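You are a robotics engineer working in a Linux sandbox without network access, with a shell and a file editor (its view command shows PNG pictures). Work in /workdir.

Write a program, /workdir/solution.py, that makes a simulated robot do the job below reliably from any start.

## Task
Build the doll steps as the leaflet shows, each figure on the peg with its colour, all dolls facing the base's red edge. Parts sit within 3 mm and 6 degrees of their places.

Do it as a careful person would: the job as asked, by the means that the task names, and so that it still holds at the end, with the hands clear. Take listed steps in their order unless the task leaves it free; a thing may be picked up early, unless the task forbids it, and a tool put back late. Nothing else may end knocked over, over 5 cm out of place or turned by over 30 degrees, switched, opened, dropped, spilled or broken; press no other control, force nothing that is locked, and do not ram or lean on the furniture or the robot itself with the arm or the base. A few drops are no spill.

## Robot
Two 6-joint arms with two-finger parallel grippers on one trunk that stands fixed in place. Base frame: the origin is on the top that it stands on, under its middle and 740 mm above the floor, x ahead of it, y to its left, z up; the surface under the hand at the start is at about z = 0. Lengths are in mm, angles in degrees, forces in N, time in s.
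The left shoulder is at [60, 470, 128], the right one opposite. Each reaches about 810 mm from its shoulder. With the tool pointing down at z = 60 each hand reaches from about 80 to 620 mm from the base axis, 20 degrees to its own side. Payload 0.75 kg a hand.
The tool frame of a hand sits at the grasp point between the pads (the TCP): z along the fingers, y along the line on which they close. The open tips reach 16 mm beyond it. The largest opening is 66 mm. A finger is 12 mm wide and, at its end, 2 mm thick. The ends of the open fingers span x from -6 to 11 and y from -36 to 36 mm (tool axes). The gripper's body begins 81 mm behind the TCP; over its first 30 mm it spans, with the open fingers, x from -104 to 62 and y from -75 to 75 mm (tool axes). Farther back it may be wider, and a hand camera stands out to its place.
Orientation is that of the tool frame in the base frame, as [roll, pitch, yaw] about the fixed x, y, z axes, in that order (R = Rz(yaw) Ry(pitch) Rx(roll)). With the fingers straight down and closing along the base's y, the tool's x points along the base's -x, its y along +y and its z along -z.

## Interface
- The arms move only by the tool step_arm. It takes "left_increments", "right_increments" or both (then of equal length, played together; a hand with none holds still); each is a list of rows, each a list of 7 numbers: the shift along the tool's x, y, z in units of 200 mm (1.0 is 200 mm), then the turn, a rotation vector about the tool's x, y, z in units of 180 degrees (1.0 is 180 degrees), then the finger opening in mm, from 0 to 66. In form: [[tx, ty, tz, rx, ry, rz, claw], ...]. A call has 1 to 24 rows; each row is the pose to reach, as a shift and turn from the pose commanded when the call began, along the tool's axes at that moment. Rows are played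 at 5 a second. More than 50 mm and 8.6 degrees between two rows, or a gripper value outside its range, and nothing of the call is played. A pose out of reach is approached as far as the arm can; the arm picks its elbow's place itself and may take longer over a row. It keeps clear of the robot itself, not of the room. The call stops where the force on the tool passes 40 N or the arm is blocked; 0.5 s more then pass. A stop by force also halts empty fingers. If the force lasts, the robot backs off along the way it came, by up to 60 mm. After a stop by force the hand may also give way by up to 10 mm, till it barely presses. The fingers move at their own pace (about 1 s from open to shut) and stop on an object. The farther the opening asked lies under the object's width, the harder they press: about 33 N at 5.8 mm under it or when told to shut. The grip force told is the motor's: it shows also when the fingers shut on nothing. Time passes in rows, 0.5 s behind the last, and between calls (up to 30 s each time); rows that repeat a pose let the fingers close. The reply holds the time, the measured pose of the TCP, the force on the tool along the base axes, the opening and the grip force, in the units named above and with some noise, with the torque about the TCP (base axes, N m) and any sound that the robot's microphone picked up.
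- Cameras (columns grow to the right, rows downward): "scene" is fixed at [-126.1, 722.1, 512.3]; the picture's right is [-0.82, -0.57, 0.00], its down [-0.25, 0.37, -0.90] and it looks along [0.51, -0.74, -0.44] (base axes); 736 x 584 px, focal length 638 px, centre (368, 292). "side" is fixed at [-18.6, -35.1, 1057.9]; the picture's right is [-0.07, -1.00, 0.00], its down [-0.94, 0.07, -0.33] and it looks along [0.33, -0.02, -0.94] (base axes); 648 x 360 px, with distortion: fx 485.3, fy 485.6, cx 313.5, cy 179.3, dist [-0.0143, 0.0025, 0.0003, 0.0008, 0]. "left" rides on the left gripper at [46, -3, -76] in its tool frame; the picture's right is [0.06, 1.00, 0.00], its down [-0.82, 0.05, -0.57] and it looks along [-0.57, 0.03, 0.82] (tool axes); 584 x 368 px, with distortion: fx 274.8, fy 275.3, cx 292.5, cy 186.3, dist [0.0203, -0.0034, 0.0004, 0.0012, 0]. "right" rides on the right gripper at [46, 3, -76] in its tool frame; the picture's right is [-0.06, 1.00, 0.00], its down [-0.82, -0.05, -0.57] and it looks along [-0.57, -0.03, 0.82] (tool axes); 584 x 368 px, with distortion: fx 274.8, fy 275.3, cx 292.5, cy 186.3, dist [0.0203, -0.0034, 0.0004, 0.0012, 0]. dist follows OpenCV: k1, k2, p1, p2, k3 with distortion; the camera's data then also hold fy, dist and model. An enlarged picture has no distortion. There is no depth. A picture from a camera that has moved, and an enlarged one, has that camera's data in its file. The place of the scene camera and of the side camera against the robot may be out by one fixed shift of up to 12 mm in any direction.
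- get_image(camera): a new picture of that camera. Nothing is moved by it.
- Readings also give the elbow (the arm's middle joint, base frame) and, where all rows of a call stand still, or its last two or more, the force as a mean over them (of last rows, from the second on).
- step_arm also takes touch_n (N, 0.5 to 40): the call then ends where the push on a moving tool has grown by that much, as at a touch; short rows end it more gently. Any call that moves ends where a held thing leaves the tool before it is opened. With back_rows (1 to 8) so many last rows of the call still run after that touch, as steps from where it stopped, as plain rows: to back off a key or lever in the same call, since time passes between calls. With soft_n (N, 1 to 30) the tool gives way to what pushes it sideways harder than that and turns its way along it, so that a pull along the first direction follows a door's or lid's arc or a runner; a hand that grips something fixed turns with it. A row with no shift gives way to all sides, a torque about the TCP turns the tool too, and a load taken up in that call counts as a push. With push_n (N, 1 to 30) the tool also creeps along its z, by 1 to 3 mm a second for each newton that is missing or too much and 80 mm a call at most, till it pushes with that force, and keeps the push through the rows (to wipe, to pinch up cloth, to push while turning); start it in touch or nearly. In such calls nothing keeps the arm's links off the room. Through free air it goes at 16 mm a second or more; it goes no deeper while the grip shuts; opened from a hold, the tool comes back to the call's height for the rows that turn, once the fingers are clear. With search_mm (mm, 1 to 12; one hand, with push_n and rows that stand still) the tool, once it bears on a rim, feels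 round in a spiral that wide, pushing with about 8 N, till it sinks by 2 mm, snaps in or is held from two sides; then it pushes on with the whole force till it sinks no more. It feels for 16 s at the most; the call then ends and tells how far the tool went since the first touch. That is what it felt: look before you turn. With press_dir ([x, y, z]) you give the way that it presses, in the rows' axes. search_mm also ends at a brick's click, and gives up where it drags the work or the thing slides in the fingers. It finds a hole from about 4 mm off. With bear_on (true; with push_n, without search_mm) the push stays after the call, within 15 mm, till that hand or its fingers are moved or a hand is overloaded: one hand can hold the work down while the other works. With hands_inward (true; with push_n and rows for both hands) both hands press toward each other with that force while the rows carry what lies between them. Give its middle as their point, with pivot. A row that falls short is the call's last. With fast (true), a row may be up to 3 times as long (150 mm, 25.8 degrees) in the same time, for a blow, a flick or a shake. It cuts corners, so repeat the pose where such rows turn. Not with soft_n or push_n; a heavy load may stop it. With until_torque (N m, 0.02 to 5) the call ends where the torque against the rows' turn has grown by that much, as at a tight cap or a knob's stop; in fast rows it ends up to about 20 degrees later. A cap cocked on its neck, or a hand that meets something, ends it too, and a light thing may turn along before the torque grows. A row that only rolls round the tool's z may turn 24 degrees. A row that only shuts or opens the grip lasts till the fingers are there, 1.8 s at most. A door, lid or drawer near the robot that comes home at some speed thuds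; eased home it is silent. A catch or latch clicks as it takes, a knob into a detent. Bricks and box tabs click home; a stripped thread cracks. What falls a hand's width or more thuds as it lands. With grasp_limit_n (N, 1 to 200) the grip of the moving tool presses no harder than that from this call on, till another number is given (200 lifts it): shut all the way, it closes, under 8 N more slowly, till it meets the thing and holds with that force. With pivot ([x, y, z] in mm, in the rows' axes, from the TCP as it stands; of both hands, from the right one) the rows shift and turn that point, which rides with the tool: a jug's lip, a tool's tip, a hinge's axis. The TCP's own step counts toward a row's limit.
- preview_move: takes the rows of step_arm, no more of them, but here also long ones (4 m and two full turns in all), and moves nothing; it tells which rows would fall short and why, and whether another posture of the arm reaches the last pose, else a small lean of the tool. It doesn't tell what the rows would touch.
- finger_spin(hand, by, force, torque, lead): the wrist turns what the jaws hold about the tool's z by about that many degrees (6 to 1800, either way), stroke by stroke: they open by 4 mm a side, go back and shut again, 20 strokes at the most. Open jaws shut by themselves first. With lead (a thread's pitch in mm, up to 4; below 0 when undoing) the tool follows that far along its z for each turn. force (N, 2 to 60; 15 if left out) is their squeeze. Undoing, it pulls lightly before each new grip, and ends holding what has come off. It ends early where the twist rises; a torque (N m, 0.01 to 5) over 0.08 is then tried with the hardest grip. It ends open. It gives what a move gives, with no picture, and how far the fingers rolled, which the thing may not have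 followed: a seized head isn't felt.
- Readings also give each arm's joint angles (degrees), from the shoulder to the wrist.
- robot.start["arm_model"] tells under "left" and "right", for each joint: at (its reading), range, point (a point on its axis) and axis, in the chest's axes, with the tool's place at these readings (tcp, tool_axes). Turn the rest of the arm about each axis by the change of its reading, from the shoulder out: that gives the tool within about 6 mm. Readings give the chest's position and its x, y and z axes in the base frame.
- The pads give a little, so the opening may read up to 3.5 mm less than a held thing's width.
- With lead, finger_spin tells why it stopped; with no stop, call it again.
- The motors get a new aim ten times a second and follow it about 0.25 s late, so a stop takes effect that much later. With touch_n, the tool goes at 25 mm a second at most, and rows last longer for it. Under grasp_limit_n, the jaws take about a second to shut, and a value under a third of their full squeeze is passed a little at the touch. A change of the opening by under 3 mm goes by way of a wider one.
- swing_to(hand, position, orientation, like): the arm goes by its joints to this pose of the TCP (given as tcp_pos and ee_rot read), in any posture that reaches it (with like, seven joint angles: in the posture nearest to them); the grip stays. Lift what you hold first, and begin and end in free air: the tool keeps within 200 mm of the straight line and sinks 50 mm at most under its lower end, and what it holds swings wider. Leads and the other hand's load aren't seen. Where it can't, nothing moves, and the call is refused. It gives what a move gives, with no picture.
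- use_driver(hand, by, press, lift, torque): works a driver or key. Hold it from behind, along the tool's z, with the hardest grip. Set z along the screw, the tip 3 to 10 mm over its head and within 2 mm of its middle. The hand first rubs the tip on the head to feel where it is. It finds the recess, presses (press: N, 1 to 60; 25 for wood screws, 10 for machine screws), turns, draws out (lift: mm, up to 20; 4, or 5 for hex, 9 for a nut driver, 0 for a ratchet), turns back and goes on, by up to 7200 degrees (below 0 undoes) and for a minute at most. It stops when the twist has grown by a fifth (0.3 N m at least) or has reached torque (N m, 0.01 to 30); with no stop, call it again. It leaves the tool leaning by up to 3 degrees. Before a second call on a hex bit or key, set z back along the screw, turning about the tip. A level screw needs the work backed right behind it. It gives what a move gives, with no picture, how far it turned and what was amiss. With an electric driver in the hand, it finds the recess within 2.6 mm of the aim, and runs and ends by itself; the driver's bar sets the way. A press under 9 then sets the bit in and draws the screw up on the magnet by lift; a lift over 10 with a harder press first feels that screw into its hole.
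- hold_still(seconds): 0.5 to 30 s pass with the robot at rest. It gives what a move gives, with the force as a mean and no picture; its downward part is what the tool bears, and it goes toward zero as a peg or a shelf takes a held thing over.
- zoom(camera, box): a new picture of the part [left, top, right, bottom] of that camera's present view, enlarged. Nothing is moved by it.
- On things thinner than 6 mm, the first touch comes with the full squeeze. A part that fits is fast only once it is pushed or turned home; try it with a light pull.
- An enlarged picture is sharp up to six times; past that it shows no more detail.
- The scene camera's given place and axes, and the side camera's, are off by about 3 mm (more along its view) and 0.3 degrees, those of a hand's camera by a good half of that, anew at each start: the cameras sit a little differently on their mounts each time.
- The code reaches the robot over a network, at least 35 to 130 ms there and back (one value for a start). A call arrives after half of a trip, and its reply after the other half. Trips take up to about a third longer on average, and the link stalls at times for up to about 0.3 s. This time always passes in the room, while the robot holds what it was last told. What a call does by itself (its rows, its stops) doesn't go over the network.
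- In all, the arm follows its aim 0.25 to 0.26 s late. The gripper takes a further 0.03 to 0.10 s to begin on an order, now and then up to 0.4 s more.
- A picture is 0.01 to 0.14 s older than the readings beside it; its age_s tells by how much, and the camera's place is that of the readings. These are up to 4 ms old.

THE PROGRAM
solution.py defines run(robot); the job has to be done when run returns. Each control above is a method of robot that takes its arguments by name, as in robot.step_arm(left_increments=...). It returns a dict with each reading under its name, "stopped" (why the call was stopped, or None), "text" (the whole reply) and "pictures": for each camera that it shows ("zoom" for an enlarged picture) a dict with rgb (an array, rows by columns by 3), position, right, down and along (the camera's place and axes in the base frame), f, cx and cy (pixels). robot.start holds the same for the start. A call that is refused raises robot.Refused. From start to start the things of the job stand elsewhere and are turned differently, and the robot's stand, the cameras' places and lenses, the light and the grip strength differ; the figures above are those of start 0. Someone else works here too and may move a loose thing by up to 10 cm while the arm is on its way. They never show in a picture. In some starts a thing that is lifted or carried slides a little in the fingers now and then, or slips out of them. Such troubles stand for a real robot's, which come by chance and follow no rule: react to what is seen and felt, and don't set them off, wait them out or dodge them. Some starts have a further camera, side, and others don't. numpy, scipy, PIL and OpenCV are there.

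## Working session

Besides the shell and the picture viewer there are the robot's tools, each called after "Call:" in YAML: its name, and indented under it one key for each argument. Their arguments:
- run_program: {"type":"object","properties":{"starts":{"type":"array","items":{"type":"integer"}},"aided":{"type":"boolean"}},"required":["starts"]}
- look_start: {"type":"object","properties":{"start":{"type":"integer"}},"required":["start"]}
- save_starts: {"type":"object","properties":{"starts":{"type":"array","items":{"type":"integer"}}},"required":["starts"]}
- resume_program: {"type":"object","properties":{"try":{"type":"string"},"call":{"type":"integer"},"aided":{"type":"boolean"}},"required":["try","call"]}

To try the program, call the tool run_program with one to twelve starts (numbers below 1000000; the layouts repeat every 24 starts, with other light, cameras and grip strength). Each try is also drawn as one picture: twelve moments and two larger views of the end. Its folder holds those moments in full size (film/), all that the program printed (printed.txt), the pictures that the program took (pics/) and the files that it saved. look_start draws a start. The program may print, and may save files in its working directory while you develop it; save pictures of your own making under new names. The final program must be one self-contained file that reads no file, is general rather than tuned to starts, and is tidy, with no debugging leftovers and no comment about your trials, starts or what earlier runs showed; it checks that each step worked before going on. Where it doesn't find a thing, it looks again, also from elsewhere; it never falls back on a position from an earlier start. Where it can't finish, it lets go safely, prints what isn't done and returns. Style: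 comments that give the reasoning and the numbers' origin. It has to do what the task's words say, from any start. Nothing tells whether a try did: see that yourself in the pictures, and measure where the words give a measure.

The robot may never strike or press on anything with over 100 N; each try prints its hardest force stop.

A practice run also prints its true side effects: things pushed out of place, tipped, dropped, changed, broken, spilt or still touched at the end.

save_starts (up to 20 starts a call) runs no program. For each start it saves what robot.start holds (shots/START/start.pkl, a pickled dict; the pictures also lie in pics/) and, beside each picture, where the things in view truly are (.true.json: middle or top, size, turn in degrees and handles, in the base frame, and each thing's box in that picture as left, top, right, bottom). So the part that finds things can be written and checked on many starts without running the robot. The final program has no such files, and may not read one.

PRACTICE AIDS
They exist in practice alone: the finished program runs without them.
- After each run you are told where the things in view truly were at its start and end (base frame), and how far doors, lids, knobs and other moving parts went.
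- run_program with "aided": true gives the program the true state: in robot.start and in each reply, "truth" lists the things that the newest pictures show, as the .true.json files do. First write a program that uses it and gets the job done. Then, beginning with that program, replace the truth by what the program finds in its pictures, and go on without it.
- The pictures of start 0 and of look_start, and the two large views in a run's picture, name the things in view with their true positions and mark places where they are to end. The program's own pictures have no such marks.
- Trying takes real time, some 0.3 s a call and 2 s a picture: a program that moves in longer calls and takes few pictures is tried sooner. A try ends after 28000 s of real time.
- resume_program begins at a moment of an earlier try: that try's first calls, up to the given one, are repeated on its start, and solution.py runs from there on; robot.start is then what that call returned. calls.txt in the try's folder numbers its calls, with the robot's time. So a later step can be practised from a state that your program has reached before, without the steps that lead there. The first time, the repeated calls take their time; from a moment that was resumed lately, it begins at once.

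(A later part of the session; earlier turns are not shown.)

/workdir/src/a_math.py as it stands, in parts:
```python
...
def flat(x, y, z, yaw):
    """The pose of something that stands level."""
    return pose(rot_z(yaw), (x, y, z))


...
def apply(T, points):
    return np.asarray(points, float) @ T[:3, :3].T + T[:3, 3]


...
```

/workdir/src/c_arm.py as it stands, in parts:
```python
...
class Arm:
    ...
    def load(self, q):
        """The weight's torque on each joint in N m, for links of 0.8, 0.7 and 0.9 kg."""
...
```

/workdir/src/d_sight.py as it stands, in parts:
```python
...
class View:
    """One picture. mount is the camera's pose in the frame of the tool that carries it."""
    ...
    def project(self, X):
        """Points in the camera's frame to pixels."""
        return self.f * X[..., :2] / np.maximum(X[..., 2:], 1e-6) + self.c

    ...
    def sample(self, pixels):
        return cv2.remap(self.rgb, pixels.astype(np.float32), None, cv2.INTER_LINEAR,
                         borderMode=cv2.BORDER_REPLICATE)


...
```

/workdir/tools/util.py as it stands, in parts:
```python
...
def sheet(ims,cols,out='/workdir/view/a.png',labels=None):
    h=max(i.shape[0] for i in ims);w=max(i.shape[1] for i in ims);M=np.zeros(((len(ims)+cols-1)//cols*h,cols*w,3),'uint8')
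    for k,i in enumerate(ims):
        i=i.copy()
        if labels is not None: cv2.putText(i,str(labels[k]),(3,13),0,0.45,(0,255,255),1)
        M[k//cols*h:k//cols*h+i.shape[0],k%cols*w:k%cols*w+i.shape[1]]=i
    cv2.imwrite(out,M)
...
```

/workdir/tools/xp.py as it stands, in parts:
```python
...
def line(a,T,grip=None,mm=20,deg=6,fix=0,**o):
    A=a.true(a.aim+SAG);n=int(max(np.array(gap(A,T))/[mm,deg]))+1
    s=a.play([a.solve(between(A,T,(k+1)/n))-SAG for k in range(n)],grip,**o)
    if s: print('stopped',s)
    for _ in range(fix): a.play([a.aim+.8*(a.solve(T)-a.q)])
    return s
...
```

Call:
run_program:
  starts: [24,26,29,31,32,37,38,45]
  aided: true

```text
start 24: the program ran to its end; ended at 35 s after 27 calls; force stops 0; side effects: none; picture: runs/011_start24/film.png
truly, at the start (base frame, mm): grooved base middle [342.0, 3.0, 28.0], turned -90.0 degrees; stepped side middle [433.0, -183.0, 78.0], turned -90.0 degrees; stepped side middle [432.0, -238.0, 78.0], turned -90.0 degrees; green tread middle [411.0, 298.0, 35.0], turned -90.0 degrees; yellow doll middle [185.0, 59.0, 30.0], turned 30.0 degrees; blue doll middle [248.0, -283.0, 48.0], turned -171.0 degrees; pink doll middle [465.0, -418.0, 48.0], turned -117.0 degrees; white doll middle [148.0, -77.0, 30.0], turned 142.0 degrees; yellow tread middle [243.0, 299.0, 35.0], turned -90.0 degrees; purple doll middle [319.0, -422.0, 48.0], turned -26.0 degrees; green doll middle [157.0, -197.0, 12.0], turned 64.0 degrees; orange doll middle [509.0, 26.0, 48.0], turned -141.0 degrees; red tread middle [327.0, 298.0, 35.0], turned -90.0 degrees; red doll middle [187.0, -462.0, 35.0], turned -176.0 degrees; toy water pot middle [124.0, -231.0, 13.0], turned -96.0 degrees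; black doll middle [130.0, -149.0, 35.0], turned 120.0 degrees
truly, at the end (base frame, mm): grooved base middle [342.0, 3.0, 28.0], turned -90.0 degrees; stepped side middle [433.0, -183.0, 78.0], turned -90.0 degrees; stepped side middle [432.0, -238.0, 78.0], turned -90.0 degrees; green tread middle [411.0, 298.0, 35.0], turned -90.0 degrees; yellow doll middle [185.0, 59.0, 30.0], turned 30.0 degrees; blue doll middle [248.0, -283.0, 48.0], turned -171.0 degrees; pink doll middle [465.0, -418.0, 48.0], turned -117.0 degrees; white doll middle [148.0, -77.0, 30.0], turned 142.0 degrees; yellow tread middle [243.0, 299.0, 35.0], turned -90.0 degrees; purple doll middle [319.0, -422.0, 48.0], turned -26.0 degrees; green doll middle [157.0, -197.0, 12.0], turned 64.0 degrees; orange doll middle [509.0, 26.0, 48.0], turned -141.0 degrees; red tread middle [327.0, 298.0, 35.0], turned -90.0 degrees; red doll middle [187.0, -462.0, 35.0], turned -176.0 degrees; toy water pot middle [124.0, -231.0, 13.0], turned -96.0 degrees; black doll middle [130.0, -149.0, 35.0], turned 120.0 degrees

start 26: the program ran to its end; ended at 92 s after 70 calls; force stops 0; side effects: doll pot is still touched; picture: runs/011_start26/film.png
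truly, at the start (base frame, mm): grooved base middle [342.0, 64.0, 28.0], turned -91.0 degrees; stepped side middle [431.0, -122.0, 78.0], turned -91.0 degrees; stepped side middle [430.0, -177.0, 78.0], turned -91.0 degrees; green tread middle [413.0, 358.0, 35.0], turned -91.0 degrees; yellow doll middle [204.0, 62.0, 48.0], turned -64.0 degrees; blue doll middle [503.0, 34.0, 48.0], turned 147.0 degrees; pink doll middle [146.0, -49.0, 12.0], turned 75.0 degrees; white doll middle [467.0, -55.0, 48.0], turned 138.0 degrees; yellow tread middle [245.0, 361.0, 35.0], turned -91.0 degrees; purple doll middle [269.0, -132.0, 48.0], turned 72.0 degrees; green doll middle [402.0, -311.0, 48.0], turned -141.0 degrees; orange doll middle [206.0, -244.0, 48.0], turned -8.0 degrees; red tread middle [329.0, 360.0, 35.0], turned -91.0 degrees; red doll middle [162.0, -140.0, 35.0], turned 98.0 degrees; toy water pot middle [152.0, -283.0, 30.0], turned -89.0 degrees; black doll middle [507.0, -229.0, 53.0], turned 158.0 degrees
truly, at the end (base frame, mm): grooved base middle [342.0, 64.0, 28.0], turned -91.0 degrees; stepped side middle [431.0, -122.0, 78.0], turned -91.0 degrees; stepped side middle [430.0, -177.0, 78.0], turned -91.0 degrees; green tread middle [413.0, 358.0, 35.0], turned -91.0 degrees; yellow doll middle [204.0, 62.0, 48.0], turned -64.0 degrees; blue doll middle [503.0, 34.0, 48.0], turned 147.0 degrees; pink doll middle [146.0, -49.0, 12.0], turned 75.0 degrees; white doll middle [467.0, -55.0, 48.0], turned 138.0 degrees; yellow tread middle [245.0, 361.0, 35.0], turned -91.0 degrees; purple doll middle [269.0, -132.0, 48.0], turned 72.0 degrees; green doll middle [402.0, -311.0, 48.0], turned -141.0 degrees; orange doll middle [206.0, -244.0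, 48.0], turned -8.0 degrees; red tread middle [329.0, 360.0, 35.0], turned -91.0 degrees; red doll middle [162.0, -140.0, 35.0], turned 98.0 degrees; toy water pot middle [299.0, -57.0, 231.0], turned 152.0 degrees; black doll middle [507.0, -229.0, 53.0], turned 158.0 degrees
left cal 0.65 [6.3 3.1]
left cal 0.77 [4.7 1.4]
left cal 0.76 [2.9 0.4]
left cal 0.76 [1.9 0.3]
right cal 0.71 [11.4  4. ]
right cal 0.66 [2.3 0.7]
right cal 0.79 [6.2 1.6]
right cal 0.78 [6.2 0.8]
right cal 0.68 [4.8 0.4]
w 32.1
w 32.1

start 29: the program ran to its end; ended at 32 s after 27 calls; force stops 0; side effects: none; picture: runs/011_start29/film.png
truly, at the start (base frame, mm): grooved base middle [205.0, -23.0, 28.0], turned 175.0 degrees; stepped side middle [421.0, -187.0, 78.0], turned -90.0 degrees; stepped side middle [421.0, -242.0, 78.0], turned -90.0 degrees; green tread middle [395.0, 293.0, 35.0], turned -90.0 degrees; yellow doll middle [139.0, -359.0, 30.0], turned 106.0 degrees; blue doll middle [227.0, -471.0, 30.0], turned -23.0 degrees; pink doll middle [324.0, -474.0, 30.0], turned 125.0 degrees; white doll middle [507.0, -292.0, 48.0], turned -63.0 degrees; yellow tread middle [227.0, 293.0, 35.0], turned -90.0 degrees; purple doll middle [538.0, -90.0, 30.0], turned 92.0 degrees; green doll middle [156.0, -178.0, 30.0], turned -171.0 degrees; orange doll middle [129.0, -291.0, 30.0], turned 96.0 degrees; red tread middle [311.0, 293.0, 35.0], turned -90.0 degrees; red doll middle [493.0, -346.0, 53.0], turned 126.0 degrees; toy water pot middle [423.0, -305.0, 48.0], turned -90.0 degrees; black doll middle [403.0, -417.0, 53.0], turned -83.0 degrees
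truly, at the end (base frame, mm): grooved base middle [205.0, -23.0, 28.0], turned 175.0 degrees; stepped side middle [421.0, -187.0, 78.0], turned -90.0 degrees; stepped side middle [421.0, -242.0, 78.0], turned -90.0 degrees; green tread middle [395.0, 293.0, 35.0], turned -90.0 degrees; yellow doll middle [139.0, -359.0, 30.0], turned 106.0 degrees; blue doll middle [227.0, -471.0, 30.0], turned -23.0 degrees; pink doll middle [324.0, -474.0, 30.0], turned 125.0 degrees; white doll middle [507.0, -292.0, 48.0], turned -63.0 degrees; yellow tread middle [227.0, 293.0, 35.0], turned -90.0 degrees; purple doll middle [538.0, -90.0, 30.0], turned 92.0 degrees; green doll middle [156.0, -178.0, 30.0], turned -171.0 degrees; orange doll middle [129.0, -291.0, 30.0], turned 96.0 degrees; red tread middle [311.0, 293.0, 35.0], turned -90.0 degrees; red doll middle [493.0, -346.0, 53.0], turned 126.0 degrees; toy water pot middle [423.0, -305.0, 48.0], turned -90.0 degrees; black doll middle [403.0, -417.0, 53.0], turned -83.0 degrees

start 31: the program ran to its end; ended at 102 s after 78 calls; force stops 0; side effects: doll arch is still touched; picture: runs/011_start31/film.png
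truly, at the start (base frame, mm): grooved base middle [329.0, -2.0, 28.0], turned -90.0 degrees; stepped side middle [421.0, -187.0, 78.0], turned -90.0 degrees; stepped side middle [421.0, -242.0, 78.0], turned -90.0 degrees; green tread middle [395.0, 293.0, 35.0], turned -90.0 degrees; yellow doll middle [389.0, -382.0, 48.0], turned 134.0 degrees; blue doll middle [356.0, -459.0, 30.0], turned 40.0 degrees; pink doll middle [131.0, -316.0, 30.0], turned -32.0 degrees; white doll middle [203.0, 68.0, 48.0], turned -68.0 degrees; yellow tread middle [227.0, 293.0, 35.0], turned -90.0 degrees; purple doll middle [467.0, -57.0, 48.0], turned -171.0 degrees; green doll middle [127.0, -139.0, 30.0], turned 171.0 degrees; orange doll middle [160.0, -198.0, 30.0], turned -44.0 degrees; red tread middle [311.0, 293.0, 35.0], turned -90.0 degrees; red doll middle [263.0, -504.0, 11.0], turned 153.0 degrees; toy water pot middle [203.0, -451.0, 30.0], turned -125.0 degrees; black doll middle [533.0, -290.0, 35.0], turned -160.0 degrees
truly, at the end (base frame, mm): grooved base middle [329.0, -2.0, 28.0], turned -90.0 degrees; stepped side middle [421.0, -187.0, 78.0], turned -90.0 degrees; stepped side middle [421.0, -242.0, 78.0], turned -90.0 degrees; green tread middle [395.0, 293.0, 35.0], turned -90.0 degrees; yellow doll middle [389.0, -382.0, 48.0], turned 134.0 degrees; blue doll middle [356.0, -459.0, 30.0], turned 40.0 degrees; pink doll middle [131.0, -316.0, 30.0], turned -32.0 degrees; white doll middle [203.0, 68.0, 48.0], turned -68.0 degrees; yellow tread middle [227.0, 293.0, 35.0], turned -90.0 degrees; purple doll middle [467.0, -57.0, 48.0], turned -171.0 degrees; green doll middle [127.0, -139.0, 30.0], turned 171.0 degrees; orange doll middle [160.0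, -198.0, 30.0], turned -44.0 degrees; red tread middle [311.0, 293.0, 35.0], turned -90.0 degrees; red doll middle [263.0, -504.0, 11.0], turned 153.0 degrees; toy water pot middle [203.0, -451.0, 30.0], turned -125.0 degrees; black doll middle [533.0, -290.0, 35.0], turned -160.0 degrees
left cal 0.76 [6.7 3.2]
left cal 0.90 [3.4 0.2]
left cal 0.89 [1.6 0.3]
left cal 0.94 [1.  0.4]
right cal 0.80 [6.6 2.6]
right cal 0.72 [2.5 0.3]
right cal 0.86 [1.8 0.2]
right cal 0.79 [1.2 0.6]
right cal 0.81 [2.5 0.2]
w 7.0

start 32: the program ran to its end; ended at 32 s after 27 calls; force stops 0; side effects: none; picture: runs/011_start32/film.png
truly, at the start (base frame, mm): grooved base middle [330.0, 27.0, 28.0], turned -90.0 degrees; stepped side middle [423.0, -158.0, 78.0], turned -90.0 degrees; stepped side middle [423.0, -213.0, 78.0], turned -90.0 degrees; green tread middle [395.0, 322.0, 35.0], turned -90.0 degrees; yellow doll middle [532.0, -88.0, 30.0], turned 70.0 degrees; blue doll middle [280.0, -460.0, 12.0], turned -162.0 degrees; pink doll middle [343.0, -323.0, 48.0], turned 124.0 degrees; white doll middle [159.0, -211.0, 30.0], turned 5.0 degrees; yellow tread middle [227.0, 321.0, 35.0], turned -90.0 degrees; purple doll middle [569.0, -11.0, 12.0], turned 78.0 degrees; green doll middle [140.0, -26.0, 12.0], turned -68.0 degrees; orange doll middle [204.0, 73.0, 48.0], turned -83.0 degrees; red tread middle [311.0, 322.0, 35.0], turned -90.0 degrees; red doll middle [199.0, -340.0, 53.0], turned -173.0 degrees; toy water pot middle [426.0, -313.0, 48.0], turned -79.0 degrees; black doll middle [150.0, -150.0, 35.0], turned 64.0 degrees
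truly, at the end (base frame, mm): grooved base middle [330.0, 27.0, 28.0], turned -90.0 degrees; stepped side middle [423.0, -158.0, 78.0], turned -90.0 degrees; stepped side middle [423.0, -213.0, 78.0], turned -90.0 degrees; green tread middle [395.0, 322.0, 35.0], turned -90.0 degrees; yellow doll middle [532.0, -88.0, 30.0], turned 70.0 degrees; blue doll middle [280.0, -460.0, 12.0], turned -162.0 degrees; pink doll middle [343.0, -323.0, 48.0], turned 124.0 degrees; white doll middle [159.0, -211.0, 30.0], turned 5.0 degrees; yellow tread middle [227.0, 321.0, 35.0], turned -90.0 degrees; purple doll middle [569.0, -11.0, 12.0], turned 78.0 degrees; green doll middle [140.0, -26.0, 12.0], turned -68.0 degrees; orange doll middle [204.0, 73.0, 48.0], turned -83.0 degrees; red tread middle [311.0, 322.0, 35.0], turned -90.0 degrees; red doll middle [199.0, -340.0, 53.0], turned -173.0 degrees; toy water pot middle [426.0, -313.0, 48.0], turned -79.0 degrees; black doll middle [150.0, -150.0, 35.0], turned 64.0 degrees

start 37: the program ran to its end; ended at 32 s after 27 calls; force stops 0; side effects: none; picture: runs/011_start37/film.png
truly, at the start (base frame, mm): grooved base middle [347.0, -62.0, 28.0], turned 89.0 degrees; stepped side middle [421.0, -237.0, 78.0], turned -90.0 degrees; stepped side middle [421.0, -292.0, 78.0], turned -90.0 degrees; green tread middle [395.0, 243.0, 35.0], turned -90.0 degrees; yellow doll middle [546.0, -273.0, 30.0], turned -64.0 degrees; blue doll middle [329.0, -552.0, 12.0], turned 163.0 degrees; pink doll middle [478.0, -413.0, 48.0], turned -160.0 degrees; white doll middle [163.0, -281.0, 30.0], turned 13.0 degrees; yellow tread middle [227.0, 243.0, 35.0], turned -90.0 degrees; purple doll middle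 [278.0, -518.0, 30.0], turned 86.0 degrees; green doll middle [219.0, -387.0, 48.0], turned 130.0 degrees; orange doll middle [366.0, -389.0, 48.0], turned -158.0 degrees; red tread middle [311.0, 243.0, 35.0], turned -90.0 degrees; red doll middle [191.0, -138.0, 53.0], turned 24.0 degrees; toy water pot middle [156.0, -78.0, 30.0], turned -147.0 degrees; black doll middle [148.0, -350.0, 35.0], turned 32.0 degrees
truly, at the end (base frame, mm): grooved base middle [347.0, -62.0, 28.0], turned 89.0 degrees; stepped side middle [421.0, -237.0, 78.0], turned -90.0 degrees; stepped side middle [421.0, -292.0, 78.0], turned -90.0 degrees; green tread middle [395.0, 243.0, 35.0], turned -90.0 degrees; yellow doll middle [546.0, -273.0, 30.0], turned -64.0 degrees; blue doll middle [329.0, -552.0, 12.0], turned 163.0 degrees; pink doll middle [478.0, -413.0, 48.0], turned -160.0 degrees; white doll middle [163.0, -281.0, 30.0], turned 13.0 degrees; yellow tread middle [227.0, 243.0, 35.0], turned -90.0 degrees; purple doll middle [278.0, -518.0, 30.0], turned 86.0 degrees; green doll middle [219.0, -387.0, 48.0], turned 130.0 degrees; orange doll middle [366.0, -389.0, 48.0], turned -158.0 degrees; red tread middle [311.0, 243.0, 35.0], turned -90.0 degrees; red doll middle [191.0, -138.0, 53.0], turned 24.0 degrees; toy water pot middle [156.0, -78.0, 30.0], turned -147.0 degrees; black doll middle [148.0, -350.0, 35.0], turned 32.0 degrees

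start 38: the program ran to its end; ended at 34 s after 27 calls; force stops 0; side effects: none; picture: runs/011_start38/film.png
truly, at the start (base frame, mm): grooved base middle [329.0, -2.0, 28.0], turned -90.0 degrees; stepped side middle [421.0, -187.0, 78.0], turned -90.0 degrees; stepped side middle [421.0, -242.0, 78.0], turned -90.0 degrees; green tread middle [395.0, 293.0, 35.0], turned -90.0 degrees; yellow doll middle [233.0, -438.0, 25.0], turned -172.0 degrees; blue doll middle [330.0, -453.0, 30.0], turned -103.0 degrees; pink doll middle [530.0, -286.0, 30.0], turned 74.0 degrees; white doll middle [145.0, -142.0, 30.0], turned -10.0 degrees; yellow tread middle [227.0, 293.0, 35.0], turned -90.0 degrees; purple doll middle [153.0, -10.0, 30.0], turned -69.0 degrees; green doll middle [431.0, -418.0, 48.0], turned -86.0 degrees; orange doll middle [135.0, -317.0, 30.0], turned -146.0 degrees; red tread middle [311.0, 293.0, 35.0], turned -90.0 degrees; red doll middle [553.0, -68.0, 35.0], turned -140.0 degrees; toy water pot middle [164.0, -88.0, 30.0], turned 29.0 degrees; black doll middle [249.0, -269.0, 53.0], turned 125.0 degrees
truly, at the end (base frame, mm): grooved base middle [329.0, -2.0, 28.0], turned -90.0 degrees; stepped side middle [421.0, -187.0, 78.0], turned -90.0 degrees; stepped side middle [421.0, -242.0, 78.0], turned -90.0 degrees; green tread middle [395.0, 293.0, 35.0], turned -90.0 degrees; yellow doll middle [233.0, -438.0, 25.0], turned -172.0 degrees; blue doll middle [330.0, -453.0, 30.0], turned -103.0 degrees; pink doll middle [530.0, -286.0, 30.0], turned 74.0 degrees; white doll middle [145.0, -142.0, 30.0], turned -10.0 degrees; yellow tread middle [227.0, 293.0, 35.0], turned -90.0 degrees; purple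 doll middle [153.0, -10.0, 30.0], turned -69.0 degrees; green doll middle [431.0, -418.0, 48.0], turned -86.0 degrees; orange doll middle [135.0, -317.0, 30.0], turned -146.0 degrees; red tread middle [311.0, 293.0, 35.0], turned -90.0 degrees; red doll middle [553.0, -68.0, 35.0], turned -140.0 degrees; toy water pot middle [164.0, -88.0, 30.0], turned 29.0 degrees; black doll middle [249.0, -269.0, 53.0], turned 125.0 degrees

start 45: the program ran to its end; ended at 33 s after 27 calls; force stops 0; side effects: none; picture: runs/011_start45/film.png
truly, at the start (base frame, mm): grooved base middle [257.0, -27.0, 28.0], turned -177.0 degrees; stepped side middle [418.0, -179.0, 78.0], turned -91.0 degrees; stepped side middle [417.0, -234.0, 78.0], turned -91.0 degrees; green tread middle [403.0, 302.0, 35.0], turned -91.0 degrees; yellow doll middle [299.0, -210.0, 48.0], turned 89.0 degrees; blue doll middle [505.0, -20.0, 48.0], turned 9.0 degrees; pink doll middle [368.0, -417.0, 48.0], turned -54.0 degrees; white doll middle [168.0, -336.0, 21.0], turned 135.0 degrees; yellow tread middle [235.0, 306.0, 35.0], turned -91.0 degrees; purple doll middle [425.0, -401.0, 48.0], turned -175.0 degrees; green doll middle [200.0, -439.0, 30.0], turned -102.0 degrees; orange doll middle [127.0, -295.0, 12.0], turned 56.0 degrees; red tread middle [319.0, 304.0, 35.0], turned -91.0 degrees; red doll middle [561.0, -152.0, 35.0], turned -153.0 degrees; toy water pot middle [337.0, -326.0, 48.0], turned 1.0 degrees; black doll middle [432.0, -278.0, 53.0], turned 40.0 degrees
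truly, at the end (base frame, mm): grooved base middle [257.0, -27.0, 28.0], turned -177.0 degrees; stepped side middle [418.0, -179.0, 78.0], turned -91.0 degrees; stepped side middle [417.0, -234.0, 78.0], turned -91.0 degrees; green tread middle [403.0, 302.0, 35.0], turned -91.0 degrees; yellow doll middle [299.0, -210.0, 48.0], turned 89.0 degrees; blue doll middle [505.0, -20.0, 48.0], turned 9.0 degrees; pink doll middle [368.0, -417.0, 48.0], turned -54.0 degrees; white doll middle [168.0, -336.0, 21.0], turned 135.0 degrees; yellow tread middle [235.0, 306.0, 35.0], turned -91.0 degrees; purple doll middle [425.0, -401.0, 48.0], turned -175.0 degrees; green doll middle [200.0, -439.0, 30.0], turned -102.0 degrees; orange doll middle [127.0, -295.0, 12.0], turned 56.0 degrees; red tread middle [319.0, 304.0, 35.0], turned -91.0 degrees; red doll middle [561.0, -152.0, 35.0], turned -153.0 degrees; toy water pot middle [337.0, -326.0, 48.0], turned 1.0 degrees; black doll middle [432.0, -278.0, 53.0], turned 40.0 degrees
```

```bash
cd /workdir
python3 - <<'E'
import sys;sys.path.insert(0,'tools')
from xp import *
L=pickle.load(open('runs/011_start26/log.pkl','rb'))[12:];L2=pickle.load(open('runs/011_start31/log.pkl','rb'))[12:]
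print([l['tag'] for l in L+L2])
sheet([l['p']['rgb'][::-1,::-1,::-1] for l in L[3:7]+[L2[i] for i in(2,4,5,6,7,12,13,14)]],3)
E
```

```text
['pre', 'at', 'grip', 'heldz', 'bottom', 'side', 'side', 'side', 'pre', 'at', 'grip', 'held', 'arch', 'arch', 'foot', 'foot', 'arch', 'arch', 'foot', 'foot', 'foot', 'held', 'sockets']
```

View /workdir/view/a.png

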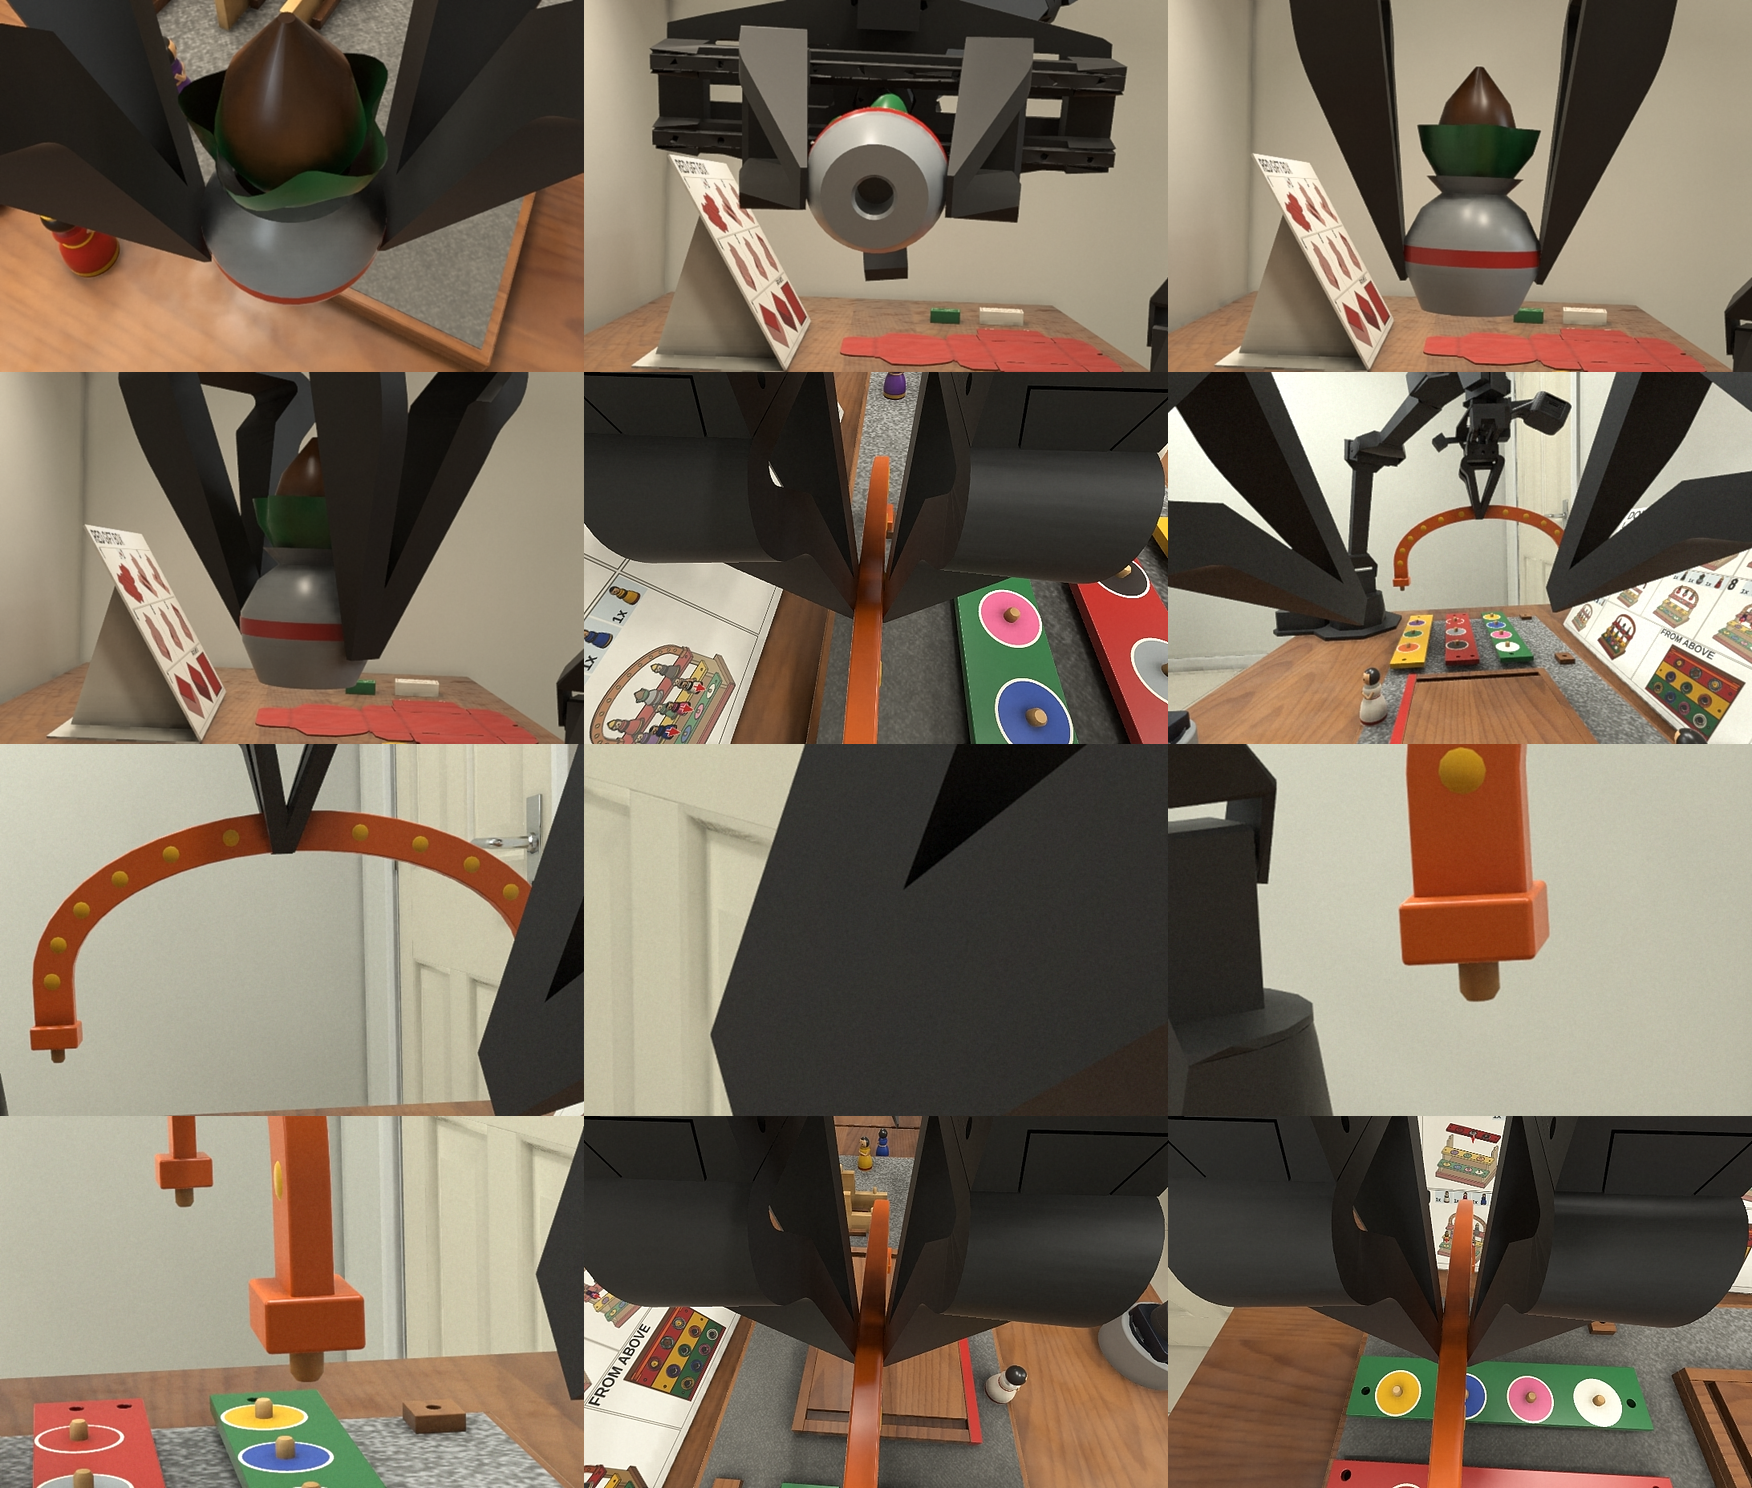

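```bash
cd /workdir && python3 - <<'E'
import sys;sys.path.insert(0,'tools')
from xp import *
def rect(l,T,xs,zs,sc,step):
    v=View(l['p'],l['mount']);C=inv(l['tool']@l['mount'])@T
    a,b=np.meshgrid(np.arange(*xs,1/sc),np.arange(zs[1],zs[0],-1/sc))
    I=np.clip(v.sample(v.project(apply(C,np.stack([a,0*a,b],-1))))*1.2,0,255).astype('uint8')[...,::-1].copy();O=I.copy()
    for x in range(xs[0],xs[1],step): cv2.line(O,(int(sc*(x-xs[0])),0),(int(sc*(x-xs[0])),5000),(255,255,0),1);cv2.putText(O,str(x),(int(sc*(x-xs[0])),10),0,.35,(255,0,0))
    for z in range(zs[0],zs[1],step): cv2.line(O,(0,int(sc*(zs[1]-z))),(5000,int(sc*(zs[1]-z))),(255,255,0),1);cv2.putText(O,str(z),(0,int(sc*(zs[1]-z))),0,.35,(255,0,0))
    return cv2.addWeighted(I,.5,O,.5,0)
l=[l for l in pickle.load(open('runs/010_start11/log.pkl','rb')) if l['tag']=='side'][3];a=rect(l,flat(*(l['other'][:3,3]+[0,0,-28]),0),(-25,25),(-5,75),10,5)
l=[l for l in pickle.load(open('runs/010_start22/log.pkl','rb')) if l['tag']=='side'][3];b=rect(l,flat(*(l['other'][:3,3]+[0,0,-50]),0),(-25,25),(-5,75),10,5)
l=[l for l in pickle.load(open('runs/011_start26/log.pkl','rb')) if l['tag']=='side'][0];c=rect(l,flat(*(l['other'][:3,3]+[0,0,-20]),0),(-25,25),(-5,75),10,5)
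L=pickle.load(open('runs/011_start31/log.pkl','rb'))[12:];l=L[5];d=rect(l,flat(*(l['other'][:3,3]+[0,0,-98]),0),(-130,130),(-20,110),5,10)
l=L[7];e=rect(l,flat(*(l['other'][:3,3]+[0,0,-98]),0),(-130,-90),(-20,45),10,5)
top=np.hstack([a,b,c]);bot=np.hstack([d,e]);sheet([top,bot],1)
E
```

```text
(no output)
```

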